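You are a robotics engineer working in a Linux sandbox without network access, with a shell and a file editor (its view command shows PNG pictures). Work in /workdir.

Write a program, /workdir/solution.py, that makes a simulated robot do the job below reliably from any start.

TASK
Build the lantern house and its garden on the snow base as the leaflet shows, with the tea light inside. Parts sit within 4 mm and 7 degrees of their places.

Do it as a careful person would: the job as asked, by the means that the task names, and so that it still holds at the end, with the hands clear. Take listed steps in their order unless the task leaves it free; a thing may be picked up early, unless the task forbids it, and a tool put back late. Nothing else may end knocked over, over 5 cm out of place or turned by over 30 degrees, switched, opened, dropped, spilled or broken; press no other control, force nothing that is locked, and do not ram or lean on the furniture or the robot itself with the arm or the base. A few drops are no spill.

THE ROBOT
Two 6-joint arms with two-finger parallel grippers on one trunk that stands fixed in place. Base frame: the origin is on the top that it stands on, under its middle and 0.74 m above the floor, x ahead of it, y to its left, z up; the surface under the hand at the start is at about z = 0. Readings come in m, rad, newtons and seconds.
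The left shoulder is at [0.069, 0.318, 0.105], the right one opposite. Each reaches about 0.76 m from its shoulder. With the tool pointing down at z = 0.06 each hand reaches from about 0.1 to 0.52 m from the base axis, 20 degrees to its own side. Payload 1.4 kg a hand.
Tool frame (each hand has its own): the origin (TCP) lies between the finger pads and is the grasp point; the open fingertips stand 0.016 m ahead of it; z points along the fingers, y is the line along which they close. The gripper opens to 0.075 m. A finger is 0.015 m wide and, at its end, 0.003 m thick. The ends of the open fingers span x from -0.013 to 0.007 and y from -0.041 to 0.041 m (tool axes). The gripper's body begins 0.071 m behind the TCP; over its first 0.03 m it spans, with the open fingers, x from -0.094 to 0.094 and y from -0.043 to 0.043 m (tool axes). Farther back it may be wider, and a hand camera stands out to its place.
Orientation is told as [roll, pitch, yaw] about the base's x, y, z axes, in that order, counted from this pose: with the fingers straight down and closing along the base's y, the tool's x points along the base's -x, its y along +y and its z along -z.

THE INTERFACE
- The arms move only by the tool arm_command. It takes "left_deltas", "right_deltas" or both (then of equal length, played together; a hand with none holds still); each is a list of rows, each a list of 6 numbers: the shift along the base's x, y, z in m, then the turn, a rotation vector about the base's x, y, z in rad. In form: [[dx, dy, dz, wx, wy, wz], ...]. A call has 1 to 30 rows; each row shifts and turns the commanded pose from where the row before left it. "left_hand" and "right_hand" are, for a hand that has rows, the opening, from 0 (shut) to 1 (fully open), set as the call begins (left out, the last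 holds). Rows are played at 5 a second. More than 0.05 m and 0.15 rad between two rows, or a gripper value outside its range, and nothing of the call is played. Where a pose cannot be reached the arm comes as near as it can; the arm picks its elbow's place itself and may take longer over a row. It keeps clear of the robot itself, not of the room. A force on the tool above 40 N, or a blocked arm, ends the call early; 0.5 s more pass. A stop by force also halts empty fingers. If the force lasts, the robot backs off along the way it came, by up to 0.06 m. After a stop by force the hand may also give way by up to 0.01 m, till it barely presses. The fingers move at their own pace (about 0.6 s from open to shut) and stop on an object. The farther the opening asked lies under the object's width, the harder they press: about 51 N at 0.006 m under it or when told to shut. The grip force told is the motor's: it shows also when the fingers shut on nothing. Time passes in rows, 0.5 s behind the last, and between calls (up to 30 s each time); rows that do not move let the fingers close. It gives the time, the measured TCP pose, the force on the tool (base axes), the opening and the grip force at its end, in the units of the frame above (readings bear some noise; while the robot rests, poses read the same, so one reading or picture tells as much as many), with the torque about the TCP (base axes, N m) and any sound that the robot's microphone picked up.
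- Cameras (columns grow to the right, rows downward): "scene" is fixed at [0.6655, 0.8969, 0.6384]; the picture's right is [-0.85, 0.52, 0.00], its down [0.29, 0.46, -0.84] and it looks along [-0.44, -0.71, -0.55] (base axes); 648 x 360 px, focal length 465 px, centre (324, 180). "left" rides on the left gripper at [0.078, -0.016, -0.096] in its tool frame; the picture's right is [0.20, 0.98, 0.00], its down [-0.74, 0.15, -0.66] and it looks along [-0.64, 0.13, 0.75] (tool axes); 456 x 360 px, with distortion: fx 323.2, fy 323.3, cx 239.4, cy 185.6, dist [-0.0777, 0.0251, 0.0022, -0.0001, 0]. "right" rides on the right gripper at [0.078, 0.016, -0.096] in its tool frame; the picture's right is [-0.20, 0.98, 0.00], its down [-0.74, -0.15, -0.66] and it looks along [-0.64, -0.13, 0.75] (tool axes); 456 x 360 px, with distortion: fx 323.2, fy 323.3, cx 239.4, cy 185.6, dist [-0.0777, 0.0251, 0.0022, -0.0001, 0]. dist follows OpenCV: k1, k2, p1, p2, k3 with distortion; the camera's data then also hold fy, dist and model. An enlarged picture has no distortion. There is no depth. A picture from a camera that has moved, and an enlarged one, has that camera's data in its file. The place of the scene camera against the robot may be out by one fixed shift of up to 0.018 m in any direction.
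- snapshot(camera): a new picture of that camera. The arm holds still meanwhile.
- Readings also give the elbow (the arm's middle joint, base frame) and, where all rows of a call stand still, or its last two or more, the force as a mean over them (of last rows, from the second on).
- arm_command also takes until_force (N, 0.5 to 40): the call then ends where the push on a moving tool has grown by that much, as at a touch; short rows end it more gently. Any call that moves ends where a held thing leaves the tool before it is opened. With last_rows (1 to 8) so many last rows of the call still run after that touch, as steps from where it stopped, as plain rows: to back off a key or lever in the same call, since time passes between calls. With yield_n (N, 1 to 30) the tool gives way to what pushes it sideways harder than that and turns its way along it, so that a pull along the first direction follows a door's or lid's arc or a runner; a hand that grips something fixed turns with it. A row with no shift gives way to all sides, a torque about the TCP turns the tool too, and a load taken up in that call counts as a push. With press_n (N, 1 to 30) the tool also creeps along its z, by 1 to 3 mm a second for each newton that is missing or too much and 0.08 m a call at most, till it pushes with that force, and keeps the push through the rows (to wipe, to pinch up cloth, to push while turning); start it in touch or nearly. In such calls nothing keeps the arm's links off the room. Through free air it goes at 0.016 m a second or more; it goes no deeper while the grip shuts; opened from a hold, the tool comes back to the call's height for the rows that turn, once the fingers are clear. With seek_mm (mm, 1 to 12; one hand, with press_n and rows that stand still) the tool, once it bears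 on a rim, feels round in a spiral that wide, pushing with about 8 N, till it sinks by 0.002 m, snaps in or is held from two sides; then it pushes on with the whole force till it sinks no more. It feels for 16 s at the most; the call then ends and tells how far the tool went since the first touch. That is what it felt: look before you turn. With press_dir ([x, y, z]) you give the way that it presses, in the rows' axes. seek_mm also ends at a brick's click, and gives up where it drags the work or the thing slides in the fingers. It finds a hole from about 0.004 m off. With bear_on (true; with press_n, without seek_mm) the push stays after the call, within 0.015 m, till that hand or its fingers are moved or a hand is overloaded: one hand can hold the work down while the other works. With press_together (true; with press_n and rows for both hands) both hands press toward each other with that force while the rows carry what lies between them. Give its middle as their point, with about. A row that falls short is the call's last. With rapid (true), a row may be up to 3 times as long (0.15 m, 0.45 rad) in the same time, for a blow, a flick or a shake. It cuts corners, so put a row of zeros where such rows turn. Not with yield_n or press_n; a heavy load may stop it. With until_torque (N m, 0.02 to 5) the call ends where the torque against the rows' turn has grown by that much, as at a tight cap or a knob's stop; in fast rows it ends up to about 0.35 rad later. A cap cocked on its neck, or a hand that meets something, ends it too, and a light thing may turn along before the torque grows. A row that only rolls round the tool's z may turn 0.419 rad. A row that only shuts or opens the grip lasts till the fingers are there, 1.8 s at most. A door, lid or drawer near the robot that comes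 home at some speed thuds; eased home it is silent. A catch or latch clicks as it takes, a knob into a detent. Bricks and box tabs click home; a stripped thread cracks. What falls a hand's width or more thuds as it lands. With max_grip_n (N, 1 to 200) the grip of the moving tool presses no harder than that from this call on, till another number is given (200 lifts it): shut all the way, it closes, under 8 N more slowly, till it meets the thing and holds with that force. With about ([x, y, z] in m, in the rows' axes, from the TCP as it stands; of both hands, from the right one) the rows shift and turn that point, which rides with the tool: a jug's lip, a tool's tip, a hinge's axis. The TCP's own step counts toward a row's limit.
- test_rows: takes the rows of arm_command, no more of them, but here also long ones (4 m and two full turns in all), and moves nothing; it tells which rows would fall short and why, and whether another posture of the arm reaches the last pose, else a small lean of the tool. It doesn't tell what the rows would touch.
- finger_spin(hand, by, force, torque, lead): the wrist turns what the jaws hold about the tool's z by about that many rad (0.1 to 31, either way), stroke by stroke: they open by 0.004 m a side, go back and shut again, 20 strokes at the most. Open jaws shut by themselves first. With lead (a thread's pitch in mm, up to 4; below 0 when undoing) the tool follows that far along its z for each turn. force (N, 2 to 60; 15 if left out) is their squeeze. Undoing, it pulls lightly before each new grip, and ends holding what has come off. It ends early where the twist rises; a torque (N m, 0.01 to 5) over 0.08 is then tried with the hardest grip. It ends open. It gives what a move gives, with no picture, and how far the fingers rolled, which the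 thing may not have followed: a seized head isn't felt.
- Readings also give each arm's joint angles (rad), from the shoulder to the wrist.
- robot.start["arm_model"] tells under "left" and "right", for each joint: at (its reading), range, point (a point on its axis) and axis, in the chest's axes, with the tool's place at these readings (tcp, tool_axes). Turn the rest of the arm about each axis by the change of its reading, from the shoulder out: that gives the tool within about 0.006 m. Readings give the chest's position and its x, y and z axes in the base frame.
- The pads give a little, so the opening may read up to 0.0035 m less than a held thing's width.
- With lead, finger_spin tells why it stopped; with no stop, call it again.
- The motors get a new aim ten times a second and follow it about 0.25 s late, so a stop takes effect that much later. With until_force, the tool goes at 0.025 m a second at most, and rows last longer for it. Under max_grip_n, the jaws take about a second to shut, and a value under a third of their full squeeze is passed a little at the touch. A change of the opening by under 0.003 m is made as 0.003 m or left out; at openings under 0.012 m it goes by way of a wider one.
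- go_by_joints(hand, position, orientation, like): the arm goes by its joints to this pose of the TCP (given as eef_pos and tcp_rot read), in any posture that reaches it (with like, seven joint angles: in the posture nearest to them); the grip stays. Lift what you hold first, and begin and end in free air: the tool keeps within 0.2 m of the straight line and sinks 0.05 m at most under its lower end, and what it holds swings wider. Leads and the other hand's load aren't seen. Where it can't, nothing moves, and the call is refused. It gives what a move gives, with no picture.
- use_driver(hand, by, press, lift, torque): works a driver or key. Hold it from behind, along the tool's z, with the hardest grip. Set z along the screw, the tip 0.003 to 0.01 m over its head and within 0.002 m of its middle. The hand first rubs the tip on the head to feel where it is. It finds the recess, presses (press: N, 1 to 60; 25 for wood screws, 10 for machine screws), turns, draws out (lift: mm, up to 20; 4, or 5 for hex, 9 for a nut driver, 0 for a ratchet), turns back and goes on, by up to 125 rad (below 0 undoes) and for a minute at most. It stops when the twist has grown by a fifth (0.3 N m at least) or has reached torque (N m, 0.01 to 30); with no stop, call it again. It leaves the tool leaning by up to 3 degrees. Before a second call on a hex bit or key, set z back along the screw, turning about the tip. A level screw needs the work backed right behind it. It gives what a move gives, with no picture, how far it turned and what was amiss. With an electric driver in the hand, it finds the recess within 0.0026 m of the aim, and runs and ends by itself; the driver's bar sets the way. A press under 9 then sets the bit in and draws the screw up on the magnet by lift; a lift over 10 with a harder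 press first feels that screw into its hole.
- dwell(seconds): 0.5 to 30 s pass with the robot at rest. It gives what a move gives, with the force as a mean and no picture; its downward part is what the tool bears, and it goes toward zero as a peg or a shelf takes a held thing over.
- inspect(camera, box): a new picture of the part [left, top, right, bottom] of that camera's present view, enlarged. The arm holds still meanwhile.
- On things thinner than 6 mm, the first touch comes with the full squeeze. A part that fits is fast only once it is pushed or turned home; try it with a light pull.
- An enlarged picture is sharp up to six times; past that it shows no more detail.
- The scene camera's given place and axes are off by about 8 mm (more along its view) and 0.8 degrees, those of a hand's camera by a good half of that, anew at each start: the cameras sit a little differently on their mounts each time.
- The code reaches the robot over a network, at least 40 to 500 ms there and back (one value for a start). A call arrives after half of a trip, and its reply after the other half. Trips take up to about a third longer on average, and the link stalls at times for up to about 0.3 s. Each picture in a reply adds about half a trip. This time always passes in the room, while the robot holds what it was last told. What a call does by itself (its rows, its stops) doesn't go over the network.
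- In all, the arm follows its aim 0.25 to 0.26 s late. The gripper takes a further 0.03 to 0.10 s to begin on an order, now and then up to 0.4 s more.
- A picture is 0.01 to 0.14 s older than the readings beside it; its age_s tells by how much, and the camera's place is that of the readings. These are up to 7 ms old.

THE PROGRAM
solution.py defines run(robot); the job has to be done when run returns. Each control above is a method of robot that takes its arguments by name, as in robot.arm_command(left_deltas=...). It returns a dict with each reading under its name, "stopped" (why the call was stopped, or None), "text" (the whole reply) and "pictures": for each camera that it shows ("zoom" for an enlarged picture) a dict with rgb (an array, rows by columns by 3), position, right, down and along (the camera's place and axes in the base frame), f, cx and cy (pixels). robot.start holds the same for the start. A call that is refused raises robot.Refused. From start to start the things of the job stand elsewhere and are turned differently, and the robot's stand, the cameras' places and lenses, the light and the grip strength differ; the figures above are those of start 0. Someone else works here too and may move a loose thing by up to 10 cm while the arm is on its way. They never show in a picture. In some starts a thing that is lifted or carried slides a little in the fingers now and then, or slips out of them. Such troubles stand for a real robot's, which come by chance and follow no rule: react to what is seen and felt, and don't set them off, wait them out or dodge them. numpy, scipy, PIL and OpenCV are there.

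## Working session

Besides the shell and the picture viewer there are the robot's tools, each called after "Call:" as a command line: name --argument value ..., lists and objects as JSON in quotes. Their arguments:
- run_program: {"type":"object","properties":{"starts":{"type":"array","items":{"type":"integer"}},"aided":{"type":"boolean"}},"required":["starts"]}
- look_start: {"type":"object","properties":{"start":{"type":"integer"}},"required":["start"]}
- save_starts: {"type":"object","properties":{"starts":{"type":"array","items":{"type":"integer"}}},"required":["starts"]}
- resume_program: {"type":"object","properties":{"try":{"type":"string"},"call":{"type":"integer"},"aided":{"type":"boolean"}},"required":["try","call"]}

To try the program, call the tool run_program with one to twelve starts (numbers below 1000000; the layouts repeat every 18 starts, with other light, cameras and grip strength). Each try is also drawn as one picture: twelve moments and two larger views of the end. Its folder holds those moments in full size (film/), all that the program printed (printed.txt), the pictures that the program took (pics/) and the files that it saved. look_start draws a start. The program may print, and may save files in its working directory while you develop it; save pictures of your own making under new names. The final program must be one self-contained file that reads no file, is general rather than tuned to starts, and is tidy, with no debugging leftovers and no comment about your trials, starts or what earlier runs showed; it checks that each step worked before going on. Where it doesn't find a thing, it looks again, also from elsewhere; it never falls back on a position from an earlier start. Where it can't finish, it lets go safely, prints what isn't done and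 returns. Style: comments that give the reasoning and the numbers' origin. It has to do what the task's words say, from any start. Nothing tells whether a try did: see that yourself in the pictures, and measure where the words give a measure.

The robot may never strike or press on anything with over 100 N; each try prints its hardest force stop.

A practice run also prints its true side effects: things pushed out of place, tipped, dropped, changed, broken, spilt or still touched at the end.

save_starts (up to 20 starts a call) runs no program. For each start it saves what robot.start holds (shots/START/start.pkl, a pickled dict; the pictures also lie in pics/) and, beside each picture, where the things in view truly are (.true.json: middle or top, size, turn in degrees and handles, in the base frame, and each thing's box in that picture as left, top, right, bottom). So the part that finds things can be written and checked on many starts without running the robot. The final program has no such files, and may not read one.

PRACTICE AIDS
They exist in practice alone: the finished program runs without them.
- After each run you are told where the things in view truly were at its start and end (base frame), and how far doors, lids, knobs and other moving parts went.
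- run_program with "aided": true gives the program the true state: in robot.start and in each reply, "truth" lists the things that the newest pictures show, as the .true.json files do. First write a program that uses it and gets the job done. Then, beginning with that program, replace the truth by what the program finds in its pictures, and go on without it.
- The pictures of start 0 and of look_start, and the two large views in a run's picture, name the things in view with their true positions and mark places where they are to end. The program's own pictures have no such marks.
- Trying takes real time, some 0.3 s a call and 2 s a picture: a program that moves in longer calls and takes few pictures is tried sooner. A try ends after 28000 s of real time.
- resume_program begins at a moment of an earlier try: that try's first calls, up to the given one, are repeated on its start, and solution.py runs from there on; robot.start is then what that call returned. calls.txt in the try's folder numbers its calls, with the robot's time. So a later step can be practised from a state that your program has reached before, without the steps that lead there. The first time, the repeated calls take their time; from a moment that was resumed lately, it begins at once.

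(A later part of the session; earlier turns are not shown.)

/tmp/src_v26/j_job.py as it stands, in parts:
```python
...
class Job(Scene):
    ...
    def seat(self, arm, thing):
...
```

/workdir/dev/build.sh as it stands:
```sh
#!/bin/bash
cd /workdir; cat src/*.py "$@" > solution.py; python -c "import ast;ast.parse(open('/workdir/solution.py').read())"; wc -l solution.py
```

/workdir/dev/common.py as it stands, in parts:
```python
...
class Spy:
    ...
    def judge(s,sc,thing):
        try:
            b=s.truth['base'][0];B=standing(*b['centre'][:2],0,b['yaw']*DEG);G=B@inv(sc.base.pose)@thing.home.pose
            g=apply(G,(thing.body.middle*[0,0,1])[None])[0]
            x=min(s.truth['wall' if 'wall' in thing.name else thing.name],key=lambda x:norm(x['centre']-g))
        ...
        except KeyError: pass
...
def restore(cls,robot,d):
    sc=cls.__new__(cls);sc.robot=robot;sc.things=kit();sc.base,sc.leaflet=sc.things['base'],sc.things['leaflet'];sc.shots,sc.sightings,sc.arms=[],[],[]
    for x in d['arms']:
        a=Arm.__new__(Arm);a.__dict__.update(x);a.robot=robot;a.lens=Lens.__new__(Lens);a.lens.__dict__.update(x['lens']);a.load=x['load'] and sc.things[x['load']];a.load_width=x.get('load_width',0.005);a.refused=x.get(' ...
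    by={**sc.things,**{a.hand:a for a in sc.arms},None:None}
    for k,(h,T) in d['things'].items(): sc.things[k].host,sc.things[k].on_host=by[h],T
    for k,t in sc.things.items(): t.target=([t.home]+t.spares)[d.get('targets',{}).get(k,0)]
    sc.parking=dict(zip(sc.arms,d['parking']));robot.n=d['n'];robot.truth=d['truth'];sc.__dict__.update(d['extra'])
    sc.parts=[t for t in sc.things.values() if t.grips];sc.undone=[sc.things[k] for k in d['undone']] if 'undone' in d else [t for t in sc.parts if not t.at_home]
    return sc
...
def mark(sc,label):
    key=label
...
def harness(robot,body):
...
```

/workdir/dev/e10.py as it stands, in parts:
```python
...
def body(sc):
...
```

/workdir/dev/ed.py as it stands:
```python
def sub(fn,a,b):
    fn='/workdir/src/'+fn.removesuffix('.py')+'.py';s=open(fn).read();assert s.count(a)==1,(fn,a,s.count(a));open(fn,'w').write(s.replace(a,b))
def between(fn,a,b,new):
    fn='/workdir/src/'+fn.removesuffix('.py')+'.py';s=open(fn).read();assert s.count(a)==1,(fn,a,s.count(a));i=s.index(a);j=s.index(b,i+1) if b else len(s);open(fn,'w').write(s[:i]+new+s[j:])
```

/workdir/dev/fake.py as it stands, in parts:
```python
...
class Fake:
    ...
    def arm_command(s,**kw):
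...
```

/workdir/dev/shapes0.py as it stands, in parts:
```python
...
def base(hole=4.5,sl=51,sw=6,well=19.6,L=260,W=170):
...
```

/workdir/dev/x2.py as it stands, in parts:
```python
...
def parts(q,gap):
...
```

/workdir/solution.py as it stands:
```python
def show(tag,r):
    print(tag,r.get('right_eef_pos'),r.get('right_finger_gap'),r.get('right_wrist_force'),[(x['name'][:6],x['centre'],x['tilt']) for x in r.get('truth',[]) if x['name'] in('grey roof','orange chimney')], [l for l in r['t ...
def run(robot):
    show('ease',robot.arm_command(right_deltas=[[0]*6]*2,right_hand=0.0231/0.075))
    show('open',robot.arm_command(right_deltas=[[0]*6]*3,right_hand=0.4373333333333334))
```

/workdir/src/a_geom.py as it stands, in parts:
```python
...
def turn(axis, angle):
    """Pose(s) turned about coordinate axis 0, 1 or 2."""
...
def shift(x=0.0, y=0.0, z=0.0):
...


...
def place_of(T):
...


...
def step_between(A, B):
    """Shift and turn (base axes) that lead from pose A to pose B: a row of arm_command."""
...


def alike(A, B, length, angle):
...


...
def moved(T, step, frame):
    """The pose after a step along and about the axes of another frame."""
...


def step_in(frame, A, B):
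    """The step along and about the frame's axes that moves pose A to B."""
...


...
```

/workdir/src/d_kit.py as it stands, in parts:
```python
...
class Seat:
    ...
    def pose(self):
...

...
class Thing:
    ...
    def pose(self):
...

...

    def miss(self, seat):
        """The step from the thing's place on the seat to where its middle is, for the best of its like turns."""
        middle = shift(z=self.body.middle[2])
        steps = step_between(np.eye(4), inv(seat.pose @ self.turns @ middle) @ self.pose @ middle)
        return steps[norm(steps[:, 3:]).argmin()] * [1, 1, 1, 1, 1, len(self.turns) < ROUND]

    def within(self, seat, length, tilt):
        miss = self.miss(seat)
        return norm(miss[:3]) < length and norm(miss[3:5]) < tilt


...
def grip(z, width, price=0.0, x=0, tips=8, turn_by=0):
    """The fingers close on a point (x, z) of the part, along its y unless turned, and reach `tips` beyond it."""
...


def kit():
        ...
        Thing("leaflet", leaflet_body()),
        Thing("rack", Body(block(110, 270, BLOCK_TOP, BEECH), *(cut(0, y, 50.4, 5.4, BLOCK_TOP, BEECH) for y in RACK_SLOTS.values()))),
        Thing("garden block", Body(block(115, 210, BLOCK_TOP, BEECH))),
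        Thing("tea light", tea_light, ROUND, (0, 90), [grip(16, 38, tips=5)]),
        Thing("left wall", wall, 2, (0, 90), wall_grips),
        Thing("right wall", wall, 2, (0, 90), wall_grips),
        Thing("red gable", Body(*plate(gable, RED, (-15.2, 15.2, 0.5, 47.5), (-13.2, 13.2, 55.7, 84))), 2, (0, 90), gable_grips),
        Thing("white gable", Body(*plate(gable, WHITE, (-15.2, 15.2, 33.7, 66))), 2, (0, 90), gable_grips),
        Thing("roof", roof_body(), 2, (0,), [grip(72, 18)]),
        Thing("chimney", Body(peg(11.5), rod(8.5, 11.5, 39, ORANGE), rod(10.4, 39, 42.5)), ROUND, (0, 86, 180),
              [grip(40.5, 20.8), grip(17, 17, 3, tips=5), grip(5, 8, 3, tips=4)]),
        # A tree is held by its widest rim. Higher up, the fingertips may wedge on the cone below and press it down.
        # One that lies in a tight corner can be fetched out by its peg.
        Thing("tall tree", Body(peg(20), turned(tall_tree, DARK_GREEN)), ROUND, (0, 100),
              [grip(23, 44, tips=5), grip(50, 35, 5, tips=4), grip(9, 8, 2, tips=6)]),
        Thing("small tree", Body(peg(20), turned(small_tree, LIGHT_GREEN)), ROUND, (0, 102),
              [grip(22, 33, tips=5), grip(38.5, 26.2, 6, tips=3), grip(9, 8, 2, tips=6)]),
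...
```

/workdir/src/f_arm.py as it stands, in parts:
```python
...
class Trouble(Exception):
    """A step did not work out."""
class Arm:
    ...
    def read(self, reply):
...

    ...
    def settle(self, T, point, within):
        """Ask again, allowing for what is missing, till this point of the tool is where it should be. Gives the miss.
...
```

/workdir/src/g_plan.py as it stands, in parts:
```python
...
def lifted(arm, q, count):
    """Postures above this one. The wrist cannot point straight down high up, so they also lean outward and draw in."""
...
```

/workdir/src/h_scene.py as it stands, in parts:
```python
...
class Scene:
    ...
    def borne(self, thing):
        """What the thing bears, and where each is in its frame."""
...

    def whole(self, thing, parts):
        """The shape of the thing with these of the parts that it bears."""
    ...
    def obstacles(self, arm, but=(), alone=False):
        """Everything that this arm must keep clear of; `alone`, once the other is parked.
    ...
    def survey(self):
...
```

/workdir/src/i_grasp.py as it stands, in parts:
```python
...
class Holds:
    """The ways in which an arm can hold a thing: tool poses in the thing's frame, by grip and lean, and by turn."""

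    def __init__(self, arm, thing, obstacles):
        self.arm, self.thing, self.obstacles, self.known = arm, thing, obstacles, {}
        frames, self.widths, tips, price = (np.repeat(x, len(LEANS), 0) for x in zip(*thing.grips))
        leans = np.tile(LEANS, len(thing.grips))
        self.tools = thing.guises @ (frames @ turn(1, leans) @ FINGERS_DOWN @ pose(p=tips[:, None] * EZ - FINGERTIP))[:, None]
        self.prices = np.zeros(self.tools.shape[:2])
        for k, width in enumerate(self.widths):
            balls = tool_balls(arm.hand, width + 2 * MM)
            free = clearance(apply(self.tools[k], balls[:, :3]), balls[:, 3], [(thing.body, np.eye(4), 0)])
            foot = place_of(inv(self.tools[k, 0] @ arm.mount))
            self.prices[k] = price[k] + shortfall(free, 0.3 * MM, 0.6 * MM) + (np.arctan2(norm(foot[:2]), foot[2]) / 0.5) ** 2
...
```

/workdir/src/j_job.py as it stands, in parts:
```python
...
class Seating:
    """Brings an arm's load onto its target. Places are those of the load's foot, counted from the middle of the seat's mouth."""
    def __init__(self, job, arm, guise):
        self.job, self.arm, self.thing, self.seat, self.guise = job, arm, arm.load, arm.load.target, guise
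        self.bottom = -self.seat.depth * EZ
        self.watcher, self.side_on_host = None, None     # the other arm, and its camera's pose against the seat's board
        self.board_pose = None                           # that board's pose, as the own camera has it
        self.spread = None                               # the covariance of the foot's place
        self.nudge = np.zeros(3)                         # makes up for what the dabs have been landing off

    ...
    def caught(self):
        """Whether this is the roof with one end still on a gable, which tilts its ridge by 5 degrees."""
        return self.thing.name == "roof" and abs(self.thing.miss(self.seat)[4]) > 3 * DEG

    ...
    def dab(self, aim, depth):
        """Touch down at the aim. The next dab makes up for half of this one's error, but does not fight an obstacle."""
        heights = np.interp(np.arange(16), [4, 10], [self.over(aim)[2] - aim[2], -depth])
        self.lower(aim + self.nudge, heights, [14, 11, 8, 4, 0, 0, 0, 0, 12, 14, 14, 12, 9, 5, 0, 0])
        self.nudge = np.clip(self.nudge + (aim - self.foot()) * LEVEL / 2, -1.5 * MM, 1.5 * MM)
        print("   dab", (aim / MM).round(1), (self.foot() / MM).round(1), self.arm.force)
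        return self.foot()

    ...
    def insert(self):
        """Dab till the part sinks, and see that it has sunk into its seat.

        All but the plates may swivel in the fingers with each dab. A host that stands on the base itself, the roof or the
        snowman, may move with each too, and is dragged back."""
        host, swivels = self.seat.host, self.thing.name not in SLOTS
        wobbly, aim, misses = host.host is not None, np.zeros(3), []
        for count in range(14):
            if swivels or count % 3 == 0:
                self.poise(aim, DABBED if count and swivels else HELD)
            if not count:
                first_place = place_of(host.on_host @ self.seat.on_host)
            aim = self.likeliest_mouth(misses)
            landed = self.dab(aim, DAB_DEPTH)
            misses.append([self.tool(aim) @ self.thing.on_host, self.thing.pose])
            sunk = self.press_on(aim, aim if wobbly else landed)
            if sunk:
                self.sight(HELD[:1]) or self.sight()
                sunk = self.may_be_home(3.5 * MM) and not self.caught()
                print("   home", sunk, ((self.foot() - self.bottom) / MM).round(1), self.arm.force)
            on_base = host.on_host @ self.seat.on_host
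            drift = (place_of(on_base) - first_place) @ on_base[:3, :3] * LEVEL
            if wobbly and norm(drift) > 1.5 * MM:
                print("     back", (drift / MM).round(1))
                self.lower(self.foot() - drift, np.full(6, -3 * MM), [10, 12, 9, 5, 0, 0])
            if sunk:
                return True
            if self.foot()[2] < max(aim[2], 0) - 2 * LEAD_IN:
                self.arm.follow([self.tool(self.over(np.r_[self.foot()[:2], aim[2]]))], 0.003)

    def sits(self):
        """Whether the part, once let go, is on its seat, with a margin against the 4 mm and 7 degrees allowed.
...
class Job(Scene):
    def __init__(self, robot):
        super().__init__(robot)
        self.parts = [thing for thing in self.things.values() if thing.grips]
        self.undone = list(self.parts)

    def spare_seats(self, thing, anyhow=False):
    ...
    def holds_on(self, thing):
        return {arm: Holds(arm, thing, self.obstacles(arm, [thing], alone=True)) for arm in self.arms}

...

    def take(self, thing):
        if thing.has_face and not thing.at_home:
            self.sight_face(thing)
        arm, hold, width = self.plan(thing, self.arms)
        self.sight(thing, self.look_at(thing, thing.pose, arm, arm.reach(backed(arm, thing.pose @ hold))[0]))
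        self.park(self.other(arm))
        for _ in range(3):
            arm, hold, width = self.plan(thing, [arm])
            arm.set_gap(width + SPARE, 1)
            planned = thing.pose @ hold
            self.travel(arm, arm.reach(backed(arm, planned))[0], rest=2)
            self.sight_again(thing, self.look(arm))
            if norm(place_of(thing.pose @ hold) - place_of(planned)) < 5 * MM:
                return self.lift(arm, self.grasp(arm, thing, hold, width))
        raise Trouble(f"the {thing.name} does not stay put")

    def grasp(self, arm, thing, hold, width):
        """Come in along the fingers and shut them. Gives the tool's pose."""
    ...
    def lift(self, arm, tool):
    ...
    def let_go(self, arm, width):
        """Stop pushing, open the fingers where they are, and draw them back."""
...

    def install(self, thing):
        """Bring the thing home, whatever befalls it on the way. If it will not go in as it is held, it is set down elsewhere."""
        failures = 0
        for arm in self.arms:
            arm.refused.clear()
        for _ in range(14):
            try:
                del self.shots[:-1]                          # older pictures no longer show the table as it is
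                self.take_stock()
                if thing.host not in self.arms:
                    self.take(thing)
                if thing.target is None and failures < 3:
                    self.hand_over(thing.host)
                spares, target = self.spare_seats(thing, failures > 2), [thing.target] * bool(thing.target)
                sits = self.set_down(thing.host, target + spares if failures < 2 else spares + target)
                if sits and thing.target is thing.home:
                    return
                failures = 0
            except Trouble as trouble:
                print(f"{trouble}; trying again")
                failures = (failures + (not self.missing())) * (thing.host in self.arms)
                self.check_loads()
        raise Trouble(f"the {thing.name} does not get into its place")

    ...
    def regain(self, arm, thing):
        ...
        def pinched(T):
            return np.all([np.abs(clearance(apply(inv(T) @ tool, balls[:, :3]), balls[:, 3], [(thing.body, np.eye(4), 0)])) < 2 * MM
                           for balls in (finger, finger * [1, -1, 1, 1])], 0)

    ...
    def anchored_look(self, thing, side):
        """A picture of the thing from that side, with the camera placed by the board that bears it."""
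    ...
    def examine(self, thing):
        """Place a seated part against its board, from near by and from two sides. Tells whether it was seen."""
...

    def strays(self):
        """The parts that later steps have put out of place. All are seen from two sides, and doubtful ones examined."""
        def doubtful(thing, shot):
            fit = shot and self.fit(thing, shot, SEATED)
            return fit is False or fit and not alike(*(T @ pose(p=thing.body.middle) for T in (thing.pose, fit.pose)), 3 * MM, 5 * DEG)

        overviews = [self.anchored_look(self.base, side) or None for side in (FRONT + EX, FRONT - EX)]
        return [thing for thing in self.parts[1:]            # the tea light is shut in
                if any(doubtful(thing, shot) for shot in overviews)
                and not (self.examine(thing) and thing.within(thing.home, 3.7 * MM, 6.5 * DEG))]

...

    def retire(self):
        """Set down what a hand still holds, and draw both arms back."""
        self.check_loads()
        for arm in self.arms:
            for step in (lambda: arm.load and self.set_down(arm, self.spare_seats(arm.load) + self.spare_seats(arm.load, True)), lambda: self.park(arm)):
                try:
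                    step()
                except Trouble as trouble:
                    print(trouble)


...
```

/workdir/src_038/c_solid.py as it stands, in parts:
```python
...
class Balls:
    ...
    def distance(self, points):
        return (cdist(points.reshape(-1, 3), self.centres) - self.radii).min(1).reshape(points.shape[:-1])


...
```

```bash
cd /workdir; cat src/a_geom.py src/b_kin.py src/e_vision.py
```

```text
import copy
import re

import cv2
import numpy as np
from scipy.linalg import block_diag
from scipy.optimize import least_squares
from scipy.sparse.csgraph import dijkstra
from scipy.spatial.distance import cdist
from scipy.spatial.transform import Rotation

MM = 0.001
DEG = np.pi / 180
EX, EY, EZ = np.eye(3)
LEVEL = np.array([1, 1, 0])
RANDOM = np.random.default_rng(0)


# ---------------------------------------------------------------- geometry

def rot(vector):
    return Rotation.from_rotvec(np.reshape(vector, (-1, 3))).as_matrix().reshape(np.shape(vector) + (3,))


def rotvec(matrix):
    return Rotation.from_matrix(matrix.reshape(-1, 3, 3)).as_rotvec().reshape(matrix.shape[:-1])


def pose(R=None, p=None):
    """4 x 4 pose(s) from rotation(s) and place(s)."""
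    R = np.eye(3) if R is None else np.asarray(R, float)
    p = np.zeros(3) if p is None else np.asarray(p, float)
    T = np.zeros(np.broadcast_shapes(R.shape[:-2], p.shape[:-1]) + (4, 4))
    T[..., :3, :3], T[..., :3, 3], T[..., 3, 3] = R, p, 1
    return T


def turn(axis, angle):
    """Pose(s) turned about coordinate axis 0, 1 or 2."""
    c, s = np.cos(angle), np.sin(angle)
    T = np.zeros(np.shape(angle) + (4, 4))
    i, j = (axis + 1) % 3, (axis + 2) % 3
    T[..., axis, axis] = T[..., 3, 3] = 1
    T[..., i, i], T[..., i, j], T[..., j, i], T[..., j, j] = c, -s, s, c
    return T


def shift(x=0.0, y=0.0, z=0.0):
    return pose(p=np.stack(np.broadcast_arrays(x, y, z), -1))


def standing(x, y, z=0.0, yaw=0.0):
    return shift(x, y, z) @ turn(2, yaw)


def inv(T):
    Rt = np.swapaxes(T[..., :3, :3], -1, -2)
    return pose(Rt, -(Rt @ T[..., :3, 3:])[..., 0])


def apply(T, points):
    """Points (n x 3) carried by one pose, or by each of a stack of poses."""
    return points @ np.swapaxes(T[..., :3, :3], -1, -2) + T[..., None, :3, 3]


def place_of(T):
    return T[..., :3, 3]


def yaw_of(T):
    return np.arctan2(T[..., 1, 0], T[..., 0, 0])


def tilt_of(T):
    return np.arccos(np.clip(T[..., 2, 2], -1, 1))


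def dot(a, b):
    return np.einsum("...i,...i", a, b)


def norm(v):
    return np.sqrt(dot(v, v))


def unit(v):
    return v / np.maximum(norm(v), 1e-12)[..., None]


def wrap(angle):
    return (angle + np.pi) % (2 * np.pi) - np.pi


def step_between(A, B):
    """Shift and turn (base axes) that lead from pose A to pose B: a row of arm_command."""
    return np.concatenate([place_of(B) - place_of(A), rotvec(B[..., :3, :3] @ np.swapaxes(A[..., :3, :3], -1, -2))], -1)


def alike(A, B, length, angle):
    return (norm(step_between(A, B).reshape(2, 3)) < [length, angle]).all()


def stepped(T, step):
    step = np.asarray(step, float)
    return pose(rot(step[..., 3:]) @ T[..., :3, :3], place_of(T) + step[..., :3])


def moved(T, step, frame):
    """The pose after a step along and about the axes of another frame."""
    return frame @ stepped(np.eye(4), step) @ inv(frame) @ T


def step_in(frame, A, B):
    """The step along and about the frame's axes that moves pose A to B."""
    return step_between(np.eye(4), inv(frame) @ B @ inv(A) @ frame)


def spread_in(frame, spread, own_frame):
    """A covariance of steps along and about the axes of its own frame, told in another."""
    T = inv(frame) @ own_frame
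    R = T[:3, :3]
    change = np.block([[R, np.cross(place_of(T), R.T).T], [0 * R, R]])
    return change @ spread @ change.T


def spread_about(axis, along, across):
    """A covariance with one standard deviation along the axis and another across it."""
    return across ** 2 * np.eye(3) + (along ** 2 - across ** 2) * np.outer(unit(axis), unit(axis))


def line(A, B, length, angle):
    """Poses from just after A up to B, at most `length` and `angle` apart."""
    step = step_between(A, B)
    n = int(max(1, np.ceil(max(norm(step[:3]) / length, norm(step[3:]) / angle) - 1e-6)))
    return stepped(A, np.arange(1, n + 1)[:, None] / n * step)


def combinations(*axes):
    """Every combination of the given values, one flat array for each axis."""
    return [a.ravel() for a in np.meshgrid(*axes, indexing="ij")]


# ---------------------------------------------------------------- the arms
# Link lengths and joint ranges are those of robot.start["arm_model"], brought to the upright posture.

HANDS = ("left", "right")
SIDE = {"left": 1, "right": -1}
UPPER_ARM, FOREARM, WRIST_DROP = 0.264, (0.245, 0.06), 0.074
SHOULDER_OFFSET = 0.02
WRIST_TO_TCP = np.array([-0.044, 0.0, -0.1663])
JOINT_LOW = np.array([-2.583, -1.536, 0.035, -1.536, 0.035, -2.059])
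JOINT_HIGH = np.array([3.019, 2.059, 3.054, 1.536, 3.107, 2.059])
FINGERS_DOWN = pose(np.diag([-1.0, 1.0, -1.0]))
FULL_GAP = 0.075


def arm_foot(hand):
    return np.array([0.06, 0.3 * SIDE[hand], 0.105])


def link_frames(hand, q):
    """Frames of upper arm, forearm, wrist link and tool for joint angles q (... x 6)."""
    s = -SIDE[hand]                                      # the left arm counts three joints the other way
    upper = pose(p=arm_foot(hand)) @ turn(2, s * q[..., 0]) @ shift(x=SHOULDER_OFFSET) @ turn(1, q[..., 1])
    fore = upper @ shift(z=UPPER_ARM) @ turn(1, q[..., 2] - np.pi / 2)
    wrist = fore @ shift(FOREARM[0], 0, FOREARM[1]) @ turn(1, q[..., 3] - np.pi / 2) @ shift(z=-WRIST_DROP)
    tool = (wrist @ turn(0, -s * (q[..., 4] - np.pi / 2)) @ turn(2, -s * q[..., 5])
            @ pose(p=WRIST_TO_TCP) @ FINGERS_DOWN)
    return upper, fore, wrist, tool


def forward(hand, q):
    return link_frames(hand, q)[-1]


def inverse(hand, T):
    """Joint angles for tool pose(s) T, and how far (rad) they stay from the ends of their ranges."""
    s = -SIDE[hand]
    R = (T @ FINGERS_DOWN)[..., :3, :3]
    w = place_of(T) - R @ WRIST_TO_TCP - arm_foot(hand)
    swing = np.arctan2(w[..., 1], w[..., 0])
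    M = turn(2, -swing)[..., :3, :3] @ R
    pitch = np.arctan2(M[..., 0, 2], M[..., 2, 2])
    side = -np.arcsin(np.clip(M[..., 1, 2], -1, 1))
    roll = np.arctan2(M[..., 1, 0], M[..., 1, 1])
    x = np.hypot(w[..., 0], w[..., 1]) - SHOULDER_OFFSET + WRIST_DROP * np.sin(pitch)
    z = w[..., 2] + WRIST_DROP * np.cos(pitch)
    fore = np.hypot(*FOREARM)
    cos_bend = (x * x + z * z - UPPER_ARM ** 2 - fore ** 2) / (2 * UPPER_ARM * fore)
    bend = np.arccos(np.clip(cos_bend, -1, 1))
    q2 = np.arctan2(x, z) - np.arctan2(fore * np.sin(bend), UPPER_ARM + fore * np.cos(bend))
    q3 = bend + np.arctan2(FOREARM[1], FOREARM[0])
    q = np.stack([s * swing, q2, q3, wrap(pitch - q2 - q3 + np.pi), np.pi / 2 - s * side, -s * roll], -1)
    return q, np.where(np.abs(cos_bend) < 1, joint_room(q), -1.0)


def hand_reach(q):
    """How far out from the shoulder the elbow lies, and from the elbow the wrist's last joint."""
    pitch = q[..., 1] + q[..., 2]
    fore = FOREARM[0] * np.sin(pitch) - FOREARM[1] * np.cos(pitch) + WRIST_DROP * np.sin(pitch + q[..., 3])
    return UPPER_ARM * np.sin(q[..., 1]), fore


def joint_room(q):
    """Distance (rad) from the joints' ends. Singular postures count as ends: a nearly straight elbow, a wrist bent
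    far aside and a wrist over the foot."""
    room = np.minimum(q - JOINT_LOW, JOINT_HIGH - q).min(-1)
    return np.min([room, q[..., 2] - 0.5, 1.1 - np.abs(q[..., 4] - np.pi / 2), 10 * (sum(hand_reach(q)) - 0.02)], 0)


# ---------------------------------------------------------------- pictures

FAINT_EDGE = 0.03                                        # change of colour a pixel, against the colour, of a faint edge
SHADE = np.float32([1, -0.04, 0.07])
EDGE_BIAS = 0.4 * MM                                     # chamfers and shade move an outline by this much
EDGE_NOISE = 1.0                                         # pixels; generous, as neighbouring edge points err alike


def likeness(tones, paint, upward=0.0):
    """How well (0 to 1) each tone agrees with a paint, or with its own row of paints.

    The less a face points upward, the darker it may be; shade is warm, as it is lit by the oak top.
    """
    paint = np.asarray(paint, np.float32)
    miss = tones - paint[..., :3]
    shade = np.clip(-miss[..., 0], 0, 1 - 0.7 * np.float32(upward))
    miss = (miss + shade[..., None] * SHADE) / paint[..., [3, 4, 4]]
    return np.exp(-dot(miss, miss) / 4)


def sample(image, pixels, outside=None):
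    """The image's values at pixels (... x 2) that need not be whole."""
    flat = np.reshape(pixels, (-1, 2))
    grid = np.zeros((len(flat) // 512 + 1, 512, 2), np.float32)
    grid.reshape(-1, 2)[:len(flat)] = flat
    values = cv2.remap(image, grid, None, cv2.INTER_LINEAR, borderValue=outside or 0,
                       borderMode=cv2.BORDER_REPLICATE if outside is None else cv2.BORDER_CONSTANT)
    return values.reshape((-1,) + image.shape[2:])[:len(flat)].reshape(np.shape(pixels)[:-1] + image.shape[2:])


class Lens:
    def __init__(self, data):
        self.focal = np.array([data["f"], data.get("fy") or data["f"]])
        self.centre = np.array([data["cx"], data["cy"]])
        self.distortion = np.zeros(5) if data.get("dist") is None else np.array(data["dist"])
        self.size = np.array(np.shape(data["rgb"])[1::-1])

    def bend(self, xy):
        k1, k2, p1, p2, _ = self.distortion
        x, y = xy[..., 0], xy[..., 1]
        r2 = x * x + y * y
        grow = 1 + k1 * r2 + k2 * r2 * r2
        return np.stack([x * grow + 2 * p1 * x * y + p2 * (r2 + 2 * x * x), y * grow + p1 * (r2 + 2 * y * y) + 2 * p2 * x * y], -1)

    def pixels(self, seen):
        """Pixels of points given in the camera's frame."""
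        return self.bend(np.clip(seen[..., :2] / np.maximum(seen[..., 2:], MM), -3, 3)) * self.focal + self.centre

    def rays(self, pixels):
        xy = bent = (pixels - self.centre) / self.focal
        for _ in range(3):
            xy = xy + bent - self.bend(xy)
        return np.insert(xy, 2, 1, -1)

    def cover(self, lumps, grow):
        """A mask of the convex lumps with these corners (camera frame), grown by some pixels."""
        mask = np.zeros(self.size[::-1], np.uint8)
        for corners in lumps:
            corners = corners[corners[:, 2] > 0.01]
            if len(corners):
                cv2.fillConvexPoly(mask, cv2.convexHull(np.round(self.pixels(corners)).astype(np.int32)), 1)
        return cv2.dilate(mask, np.ones((2 * grow + 1,) * 2, np.uint8)).astype(np.float32)


class Picture:
    """`pose` is the camera's; `blind` marks the pixels of the own gripper and `known` those that need no explaining."""

    def __init__(self, data, pose):
        self.lens, self.pose = Lens(data), pose
        self.rgb = np.asarray(data["rgb"], np.float32)
        self.blind = np.zeros(self.rgb.shape[:2], np.float32)
        self.scale_to(self.white())
        self.table = likeness(self.tones, OAK, 1)
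        self.known = self.table.copy()

    def scale_to(self, white):
        logs = np.log(self.rgb / white + 0.06).astype(np.float32)
        self.tones = np.dstack([logs.mean(-1), logs[..., 0] - logs[..., 1], logs[..., 2] - logs[..., 1]])

    def balance(self, points):
        """Glare on the oak misleads; where these points of a white top are in view, the lighter ones tell white better."""
        pixels = self.pixels(points)
        pixels = pixels[self.shows(pixels)]
        tones = sample(self.tones, pixels)
        pixels = pixels[(norm(tones[:, 1:]) < 0.2) & (tones[:, 0] > -0.9)]
        if len(pixels) > 10:
            self.scale_to(np.percentile(sample(self.rgb, pixels), 80, 0))

    def white(self):
        """Exposure and colour cast change from picture to picture; the oak top, or else the lightest spot, tells them."""
        colours = self.rgb[::3, ::3].reshape(-1, 3) + 1
        red, blue = np.log(colours[:, 0] / colours[:, 1]), np.log(colours[:, 2] / colours[:, 1])
        oak = (np.abs(red - blue - 0.55) < 0.2) & (np.abs(red - 0.17) < 0.12) & (colours[:, 1] > 40)
        return np.median(colours[oak], 0) / [0.63, 0.52, 0.39] if oak.mean() > 0.03 else np.percentile(colours, 97, 0)

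    def pixels(self, points):
        return self.lens.pixels((points - place_of(self.pose)) @ self.pose[:3, :3])

    def on_level(self, pixels, height):
        """Where the rays through these pixels reach the given height."""
        ray = self.lens.rays(pixels) @ self.pose[:3, :3].T
        return place_of(self.pose) + ray * ((height - self.pose[2, 3]) / np.minimum(ray[..., 2], -0.05))[..., None]

    def shows(self, pixels):
        return sample(self.blind, pixels, outside=1) < 0.01

    def explain(self, lumps, paints=None):
        """Mark the pixels that these convex lumps cover as known, so that a search is not drawn to them.

        With paints, pixels of other colours stay unexplained: they belong to something in front."""
        at = np.nonzero(self.lens.cover([apply(inv(self.pose), lump) for lump in lumps], 2))
        like = 1 if paints is None else 2 * np.max([likeness(self.tones[at], paint) for paint in paints], 0)
        self.known[at] = np.maximum(self.known[at], np.minimum(like, 1))

    def news(self, pixels, paints):
        """How much these pixels speak for something of these paints that is not yet known."""
        return likeness(sample(self.tones, pixels), paints) * (1 - sample(self.known, pixels, outside=1))


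# ---------------------------------------------------------------- fitting a body's edges into pictures

def outward(rows, eye):
    """The direction across each edge, square to the line of sight, that leads out of the body."""
    point, direction, _, _, out = rows.transpose(1, 0, 2)
    across = unit(np.cross(direction, point - eye))
    return across * np.where(dot(across, out) < 0, -1, 1)[:, None]


class Outline:
    """The edges of a body that a picture should show, and where along each one's normal the picture has an edge."""

    def __init__(self, picture, body, T, obstacles, reach, marks=True):
        eye = place_of(inv(T) @ picture.pose)
        point, _, face_a, face_b, _ = body.edges.transpose(1, 0, 2)
        front_a, front_b = (dot(eye - point, face) > 0 for face in (face_a, face_b))
        crease = front_a & front_b & (dot(face_a, face_b) < 0.5)
        k = np.nonzero(((front_a != front_b) | crease) & (face_b.any(1) | marks))[0]
        k = k[picture.shows(picture.pixels(apply(T, point[k])))]
        lifted = apply(T, point[k] + 0.7 * MM * unit(face_a[k] + face_b[k]))
        k = k[~hidden(place_of(picture.pose), lifted, [(body, T, 0), *obstacles])]
        rows = carried(T, body.edges[k])
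        out = outward(rows, place_of(picture.pose))
        a_within = np.where(crease[k], dot(rows[:, 2] - rows[:, 3], out) < 0, front_a[k])
        self.picture, self.points, self.paints, self.creases = picture, point[k], body.edge_paint[k], crease[k]
        self.upward = np.where(a_within[:, None], rows[:, 2:4, 2], rows[:, 3:1:-1, 2])
        self.pixels, self.normals = picture.pixels(rows[:, 0]), unit((out @ picture.pose[:3, :3])[:, :2])
        self.targets, self.plain = self.find(reach)

    def find(self, reach):
        """The likeliest edge within `reach` pixels of each point, and how plain it is (0 to 1)."""
        steps = np.arange(-2 * reach - 6, 2 * reach + 7) / 2
        pixels = self.pixels[:, None] + steps[:, None] * self.normals[:, None]
        sideways = self.normals[:, None, ::-1] * [1, -1]
        colours = sum(sample(self.picture.rgb, pixels + s * sideways) for s in (-1, 0, 1)) / 3
        smooth = colours[:, :-2] + 2 * colours[:, 1:-1] + colours[:, 2:]
        slope = norm(smooth[:, 2:] - smooth[:, :-2])[:, 3:-3] / 4
        middle, before, after = slope[:, 1:-1], slope[:, :-2], slope[:, 2:]
        contrast = middle / (norm(colours[:, :-12] + colours[:, 12:]) / 2 + 30)
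        tones, seen = sample(self.picture.tones, pixels), self.picture.shows(pixels)
        inner, outer = (likeness(tones, self.paints[:, None], self.upward[:, n, None]) for n in (0, 1))
        inner, outer = np.maximum(inner[:, :-12], inner[:, 2:-10]), outer[:, 12:]
        plain = contrast ** 2 / (contrast ** 2 + FAINT_EDGE ** 2) * (0.1 + 0.9 * inner)
        plain *= (middle >= before) & (middle > after) & seen[:, 2:-10] & seen[:, 10:-2]
        beyond = np.where(self.creases[:, None], 0.2 + outer, 1 - 0.6 * outer)
        best = (plain * beyond * contrast ** 0.3 * np.exp(-(steps[6:-6] / reach) ** 2)).argmax(1)
        at = np.arange(len(best)), best
        peak = np.clip((after - before)[at] / np.maximum(2 * middle - before - after, 1e-6)[at] / 4, -0.25, 0.25)
        return self.pixels + (steps[6:-6][best] + peak)[:, None] * self.normals, plain[at]

    def linearise(self, T, frame):
        """How each edge's miss (pixels) changes with a small step of the pose T in `frame`, and the miss itself."""
        points = apply(T, self.points)
        seen = apply(inv(self.picture.pose), points)
        pull = np.c_[self.normals, -dot(self.normals, seen[:, :2]) / seen[:, 2]] * self.picture.lens.focal[0] / seen[:, 2:]
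        pull = pull @ (inv(self.picture.pose) @ frame)[:3, :3]
        return np.c_[pull, np.cross(apply(inv(frame), points), pull)], dot(self.targets - self.picture.pixels(points), self.normals)


class Fit:
    """A pose fitted to edges: of the `expected` edge points, a number (`count`) or share (`support`) were met."""

    def __init__(self, body, T, pictures, doubt, frame=None, reaches=(6, 4, 3, 2, 2), obstacles=(), start=None, zoom=1):
        """T is the pose expected, to within `doubt`: three shifts and three turns about the axes of `frame`.

        Edges are sought within ever fewer pixels, `zoom` times as many at first. Marks lie too close together for that."""
        prior = np.diag(np.asarray(doubt, float) ** -2)
        self.frame = frame = pose(p=apply(T, body.middle[None])[0]) if frame is None else frame
        self.pose = T if start is None else start
        for reach, factor in zip(reaches, np.geomspace(zoom, 1, len(reaches))):
            marks, reach = reach <= 6 or not body.solids, round(reach * factor)
            self.outlines = [Outline(picture, body, self.pose, obstacles, reach, marks) for picture in pictures]
            plain = np.concatenate([o.plain for o in self.outlines])
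            for scale in reach * np.array([0.6, 0.35, 0.25, 0.25]):
                A, miss = (np.concatenate(x) for x in zip(*(o.linearise(self.pose, frame) for o in self.outlines)))
                weight = plain / (1 + (miss / scale) ** 2) ** 2 / EDGE_NOISE ** 2
                self.information = (A.T * weight) @ A
                step = np.linalg.solve(self.information + prior, (A.T * weight) @ miss - prior @ step_in(frame, T, self.pose))
                self.pose = moved(self.pose, step, frame)
        slack = np.maximum(1, EDGE_BIAS * norm(A[:, :3]))
        met = ((plain > 0.3) & (np.abs(miss) < slack))[~np.concatenate([o.creases for o in self.outlines])]
        self.expected, self.count, self.support = len(met), met.sum(), met.sum() / (len(met) + 5)
        self.spread = np.linalg.inv(self.information + prior)

    def merit(self):
        return self.count * self.support


# ---------------------------------------------------------------- searching pictures for a body

def agreement(pictures, body, poses, depth):
    """For each pose, how far the pictures show the body's paints up to `depth` inside its outline and not outside."""
    total, weight = np.zeros(len(poses)), np.zeros(len(poses))
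    point, _, face_a, face_b, _ = body.sketch.transpose(1, 0, 2)
    depths = depth * (0.618 * np.arange(len(point)) % 1)
    for picture in pictures:
        seen = inv(picture.pose) @ poses
        middle = apply(seen, body.middle[None])[:, 0]
        bound = picture.lens.size / 2 + picture.lens.focal * body.radius / np.maximum(middle[:, 2:], 0.05) / 2
        near = np.nonzero((np.abs(picture.lens.pixels(middle) - picture.lens.size / 2) < bound).all(1))[0]
        eye = place_of(inv(seen[near]))
        front_a, front_b = (eye @ face.T > dot(point, face) for face in (face_a, face_b))
        k, j = np.nonzero(front_a != front_b)
        out = outward(body.sketch[j], eye[k]) * (depths[j] + 1.5 * norm(point[j] - eye[k]) / picture.lens.focal[0])[:, None]
        R, p = seen[near, :3, :3][k], seen[near, :3, 3][k]
        inner, outer = (picture.lens.pixels(np.einsum("nij,nj->ni", R, point[j] + s * out) + p) for s in (-1, 1))
        share = picture.shows(inner) / np.bincount(k)[k]
        value = picture.news(inner, body.sketch_paint[j]) * (1 - 0.95 * picture.news(outer, body.sketch_paint[j]))
        total[near] += np.bincount(k, share * value, len(near))
        weight[near] += np.bincount(k, share, len(near))
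    return total / (weight + 0.5)


def guesses(pictures, body, rests, count):
    """Resting poses that lay a random point of the body's skin on a random pixel of that paint."""
    poses = []
    paints, which = np.unique(body.skin_paint, axis=0, return_inverse=True)
    for n, paint in enumerate(paints):
        pixels = [np.stack(combinations(*(np.arange(1, size, 2) for size in p.lens.size)), 1) for p in pictures]
        odds = [p.news(at, paint) ** 3 * p.shows(at) for p, at in zip(pictures, pixels)]
        for picture, at, chance in zip(pictures, pixels, odds):
            share = int(count / len(paints) * np.sqrt(chance.sum()) / (sum(np.sqrt(x.sum()) for x in odds) + 1))
            if share:
                T = turn(2, RANDOM.uniform(0, 2 * np.pi, share)) @ RANDOM.choice(rests, share)
                point = apply(T, RANDOM.choice(body.skin[which == n, :1], share))[:, 0]
                ground = picture.on_level(RANDOM.choice(at, share, p=chance / chance.sum()), point[:, 2])
                poses.append(pose(p=(ground - point) * LEVEL) @ T)
    return np.vstack(poses + [np.zeros((0, 4, 4))])


def tumbles(thing, count=3000):
    """Ways in which a fallen thing may lie or lean, with its lowest point on the table or on a board."""
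    T = pose(Rotation.random(count, RANDOM).as_matrix())
    T[::3] = RANDOM.choice(thing.rests, len(T[::3]))
    return shift(z=RANDOM.choice([0, BLOCK_TOP, BASE_TOP], count) * MM - apply(T, thing.body.dots)[..., 2].min(1)) @ T


def refine(pictures, thing, poses, possible, loose=0.0, keep=4):
    """The best few distinct poses, with their agreement, after shaking the guesses about less and less.

    They stay on their level unless `loose` lets them rise and tilt, at 1 as freely as they shift and turn.
    """
    body = thing.body
    marks = body.middle + body.radius * np.eye(3)
    for size, count in ((0.3, 48), (0.2, 32), (0.13, 20), (0.08, 12), (0.05, 8), (0.03, 6), (0.015, keep)):
        poses = poses[possible(poses)]
        batches = np.array_split(poses, len(poses) // 1000 + 1)
        value = np.concatenate([agreement(pictures, body, batch, max(size, 0.1) * body.radius) for batch in batches])
        order = np.argsort(-value)[:1000]
        places, best = apply(poses, marks), []
        while len(order) and len(best) < count:
            best.append(order[0])
            twins = apply(poses[order[0]] @ thing.guises, marks)
            order = order[norm(places[order, None] - twins).max(2).min(1) > 0.5 * body.radius]
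        poses, value = poses[best], value[best]
        if count == keep or not len(poses):
            return poses, value
        poses = np.repeat(poses, 900 // count, 0)
        shake = RANDOM.normal(size=(len(poses), 6)) * size * RANDOM.uniform(0.1, 1, (len(poses), 1))
        shake[::900 // count] = 0
        shake *= [body.radius, body.radius, loose * body.radius, loose, loose, 1]
        poses = stepped(poses @ pose(p=body.middle), shake) @ pose(p=-body.middle)
```

```bash
cd /workdir/dev; python - <<'E'
from ed import *
sub('c_solid','''        return (cdist(points.reshape(-1, 3), self.centres) - self.radii).min(1).reshape(points.shape[:-1])''',
'''        batches = np.array_split(points.reshape(-1, 3), points.size // 10000 + 1)
        return np.concatenate([(cdist(batch, self.centres) - self.radii).min(1) for batch in batches]).reshape(points.shape[:-1])''')
sub('d_kit','[grip(72, 18)]','[grip(72, 18), grip(72, 18, 2, 32)]')
sub('i_grasp','''by grip and lean, and by turn."""

    def __init__(self, arm, thing, obstacles):''','''by grip and lean, and by turn.

    `body` is the thing's shape together with what it bears."""

    def __init__(self, arm, thing, body, obstacles):''')
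sub('i_grasp','balls[:, 3], [(thing.body, np.eye(4), 0)])\n            foot','balls[:, 3], [(body, np.eye(4), 0)])\n            foot')
sub('j_job','''        return {arm: Holds(arm, thing, self.obstacles(arm, [thing], alone=True)) for arm in self.arms}''',
'''        body = self.whole(thing, self.borne(thing))
        return {arm: Holds(arm, thing, body, self.obstacles(arm, [thing], alone=True)) for arm in self.arms}''')
sub('j_job','''        self.bottom = -self.seat.depth * EZ
''','''        self.bottom = -self.seat.depth * EZ
        self.sliding = self.thing is job.roof            # nothing guides it along its ridge, and it bears only at the bottom
''')
sub('j_job','''        return self.thing.name == "roof" and abs(''','''        return self.sliding and abs(''')
sub('j_job','''12, 14, 14, 12, 9, 5, 0, 0])
        self.nudge''','''12, 14, 14, 12, 9, 5, 0, 0], self.bottom[2] * self.sliding)
        self.nudge''')
sub('j_job','aim if wobbly else landed','aim if wobbly or self.sliding else landed')
sub('j_job','''        self.undone = list(self.parts)
''','''        self.undone, self.roof = list(self.parts), self.things["roof"]
''')
sub('j_job','''    def take(self, thing):
''','''    def take(self, thing):
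        """Shut a hand on the thing. Gives the arm and its tool's pose."""
''')
sub('j_job','return self.lift(arm, self.grasp(arm, thing, hold, width))','return arm, self.grasp(arm, thing, hold, width)')
sub('j_job','''    def install(self, thing):''','''    def centre_roof(self):
        """The roof has 5 mm of play each way along its ridge. With the chimney on it, it is slid back rather than lifted."""
        roof, home = self.roof, self.roof.home.pose
        arm, tool = self.take(roof)
        try:
            arm.settle(moved(tool, step_in(home, roof.pose, home @ roof.turns[0]) * 0 + np.r_[-place_of(inv(home) @ roof.pose)[0], np.zeros(5)], home), FINGERTIP, MM)
        finally:
            roof.put(self.base, home)
            self.let_go(arm, arm.load_width)

    def install(self, thing):''')
sub('j_job','''            arm.settle(moved(tool, step_in(home, roof.pose, home @ roof.turns[0]) * 0 + np.r_[-place_of(inv(home) @ roof.pose)[0], np.zeros(5)], home), FINGERTIP, MM)
''','''            arm.settle(home @ shift(x=-place_of(inv(home) @ roof.pose)[0]) @ inv(home) @ arm.pose, FINGERTIP, MM)
''')
sub('j_job','''        arm, tool = self.take(roof)
''','''        arm, _ = self.take(roof)
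''')
sub('j_job','''                if thing.host not in self.arms:
                    self.take(thing)
''','''                if thing is self.roof and thing.at_home and self.borne(thing):
                    self.centre_roof()
                    if self.in_place(thing):
                        return
                    continue
                if thing.host not in self.arms:
                    self.lift(*self.take(thing))
''')
between('j_job','    def strays(self):','    def retire(self):','''    def in_place(self, thing):
        """Whether a close look shows the part at home. The roof must be nearer, as the chimney's place hangs on it."""
        good = self.examine(thing) and thing.within(thing.home, 3.7 * MM, 6.5 * DEG)
        print("   in place", thing.name, good, (thing.miss(thing.home) / UNITS).round(1))
        return good and (thing is not self.roof or abs(thing.miss(thing.home)[0]) < 2.3 * MM)

    def strays(self):
        """The parts that later steps have put out of place. All are seen from two sides, and doubtful ones examined.

        Those before the roof are shut in by it."""
        def doubtful(thing, shot):
            fit = shot and self.fit(thing, shot, SEATED)
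            return fit is False or fit and not alike(*(T @ pose(p=thing.body.middle) for T in (thing.home.pose, fit.pose)), 2.5 * MM, np.pi)

        overviews = [self.anchored_look(self.base, side) or None for side in (FRONT + EX, FRONT - EX)]
        return [thing for thing in self.parts[self.parts.index(self.roof):]
                if any(doubtful(thing, shot) for shot in overviews) and not self.in_place(thing)]

    def build(self):
        if not self.base.found:
            self.survey()
        for _ in range(3):
            while self.undone:
                mark(self, self.undone[0].name)
                self.install(self.undone[0])
                self.robot.judge(self, self.undone[0])
                if self.undone.pop(0).host is self.roof and not self.in_place(self.roof):
                    self.undone.insert(0, self.roof)
            mark(self, "end")
            self.undone = self.strays()
            if not self.undone:
                return
        raise Trouble("parts keep coming out of place")

''')
sub('j_job','''            return fit is False or fit and not alike(*(T @ pose(p=thing.body.middle) for T in (thing.home.pose, fit.pose)), 2.5 * MM, np.pi)
''','''            return fit is False or fit and not thing.within(thing.home, 2.5 * MM, 5 * DEG, fit.pose)
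''')
sub('d_kit','''    def miss(self, seat):
        """The step from the thing's place on the seat to where its middle is, for the best of its like turns."""
        middle = shift(z=self.body.middle[2])
        steps = step_between(np.eye(4), inv(seat.pose @ self.turns @ middle) @ self.pose @ middle)''','''    def miss(self, seat, T=None):
        """The step from the thing's place on the seat to where its middle is, or is with pose T, for the best of its like turns."""
        middle = shift(z=self.body.middle[2])
        steps = step_between(np.eye(4), inv(seat.pose @ self.turns @ middle) @ (self.pose if T is None else T) @ middle)''')
sub('d_kit','''    def within(self, seat, length, tilt):
        miss = self.miss(seat)''','''    def within(self, seat, length, tilt, T=None):
        miss = self.miss(seat, T)''')
E
sed -i "s/sc.parts=\[t for t in sc.things.values() if t.grips\];/sc.roof=sc.things['roof'];sc.parts=[t for t in sc.things.values() if t.grips];/" common.py
cat blob.py; cat e10.py; cd ..; python dev/blob.py 040_start90 'over chimney'; grep -n "mark" runs/040_start90/log.txt | tail -3
```

```text
# blob.py run label -> /tmp/blob.py ; prints the call number
import sys,pickle,zlib,base64
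d=pickle.load(open(f'/workdir/runs/{sys.argv[1]}/marks.pkl','rb'))[sys.argv[2]]
open('/tmp/blob.py','w').write('BLOB=%r\n'%base64.b64encode(zlib.compress(pickle.dumps(d))).decode());print('call',d['n'])
DROP={}
_play=Arm.play
def _dropping(arm,path,rest=1):
    if arm.load and DROP.pop(arm.load.name,None):
        k=max(1,int(len(path)*RANDOM.uniform(0.05,0.6)))
        _play(arm,path[:k],0);print('DROP',arm.load.name,place_of(arm.load.pose).round(3),arm.robot.n)
        arm.set_gap(arm.gap+0.01,2);arm.set_gap(0,4)
        raise Trouble('emulated slip')
    _play(arm,path,rest)
Arm.play=_dropping
GO_ON=True
def body(sc):
    if not sc.base.found: sc.survey()
    rng=np.random.default_rng(int(abs(sc.robot.start['right_eef_pos'][0])*1e4+sc.robot.start['pictures']['left']['rgb'].sum()%1000))
    lying=[t.name for t in sc.parts if tilt_of(t.pose)>1]
    names=lying+list(rng.permutation(['tea light','left wall','red gable','star','tall tree','small tree','snowman','fence'])[:2 if lying else 3])
    for n in dict.fromkeys(names):
        t=sc.things[n]
        if n not in lying: DROP[n]=True
        mark(sc,n)
        try: sc.install(t);sc.robot.judge(sc,t);sc.undone.remove(t)
        except Trouble as e: print('TROUBLE',e);sc.retire()
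    print('END')
def run(robot): harness(robot,body)
call 333
265:# mark over roof 259 152 1565
293:# mark chimney 280 159 1565
330:# mark over chimney 333 179 1565
```

```bash
cd /workdir; cat > dev/e11.py <<'E'
GO_ON=True
def body(sc):
    L,R=sc.arms;ch=sc.things['chimney']
    sc.robot.arm_command(right_deltas=[[0]*6]*3,right_hand=0.4373333333333334)
    for a in sc.arms: a.read(sc.robot.last);a.command=a.reading;a.trim=np.zeros(6)
    se=Seating(sc,R,np.eye(4));se.watcher=L;se.board_pose=sc.base.pose
    sc.let_go(R,R.load_width)
    ok=se.sits();print('SITS',ok)
    if not ok: sc.install(ch)
    sc.robot.judge(sc,ch);sc.robot.judge(sc,sc.roof)
    if not sc.in_place(sc.roof): sc.install(sc.roof)
    sc.robot.judge(sc,ch);sc.robot.judge(sc,sc.roof)
    sc.retire()
def run(robot): harness(robot,body)
E
dev/build.sh dev/common.py /tmp/blob.py dev/e11.py
```

```text
2600 solution.py
```

Call:
resume_program --try "040_start90" --call 346 --aided true

```text
start 90: the program ran to its end; ended at 1132 s after 88 calls; force stops 0; side effects: none; picture: runs/045_start90/film.png
truly, at the start (base frame, m): snow base middle [0.28, 0.32, 0.01], turned 131.0 degrees; battery tea light middle [0.142, 0.146, 0.019], turned 175.0 degrees; red door gable middle [0.491, 0.376, 0.066], turned -129.0 degrees; white back gable middle [0.533, 0.341, 0.066], turned -129.0 degrees; side wall middle [0.406, 0.445, 0.043], turned -129.0 degrees; side wall middle [0.448, 0.411, 0.043], turned -129.0 degrees; picket fence middle [0.363, 0.48, 0.029], turned -129.0 degrees; grey roof middle [0.467, 0.18, 0.04], turned -132.0 degrees; orange chimney middle [0.033, 0.16, 0.021], turned -120.0 degrees; tall fir tree middle [0.245, -0.149, 0.055], turned 54.0 degrees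; small fir tree middle [0.059, 0.104, 0.038], turned 54.0 degrees; wooden snowman middle [0.299, 0.042, 0.038], turned 123.0 degrees; star post middle [0.196, -0.056, 0.063], turned -133.0 degrees; black top hat middle [0.259, 0.14, 0.009], turned -68.0 degrees; garden block middle [0.22, -0.03, 0.008], turned -133.0 degrees; lantern house leaflet middle [0.556, -0.004, 0.133], turned -135.0 degrees
truly, at the end (base frame, m): snow base middle [0.28, 0.32, 0.01], turned 131.0 degrees; red door gable middle [0.304, 0.334, 0.07], turned 131.0 degrees; white back gable middle [0.239, 0.278, 0.07], turned 131.0 degrees; side wall middle [0.244, 0.338, 0.047], turned -139.0 degrees; picket fence middle [0.363, 0.48, 0.029], turned -129.0 degrees; grey roof middle [0.271, 0.306, 0.113], turned -49.0 degrees; orange chimney middle [0.271, 0.306, 0.162], turned -64.0 degrees; tall fir tree middle [0.245, -0.149, 0.055], turned 54.0 degrees; small fir tree middle [0.059, 0.104, 0.038], turned 54.0 degrees; wooden snowman middle [0.299, 0.042, 0.038], turned 123.0 degrees; star post middle [0.196, -0.056, 0.063], turned -133.0 degrees; black top hat middle [0.242, 0.143, 0.009], turned -86.0 degrees
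  TRUE [0. 1. 1.] foot 0.073 tilt 0 yaw 90 base [0.28, 0.32] 131.0
cpu 78 calls 421 pics 31 MB 330
```

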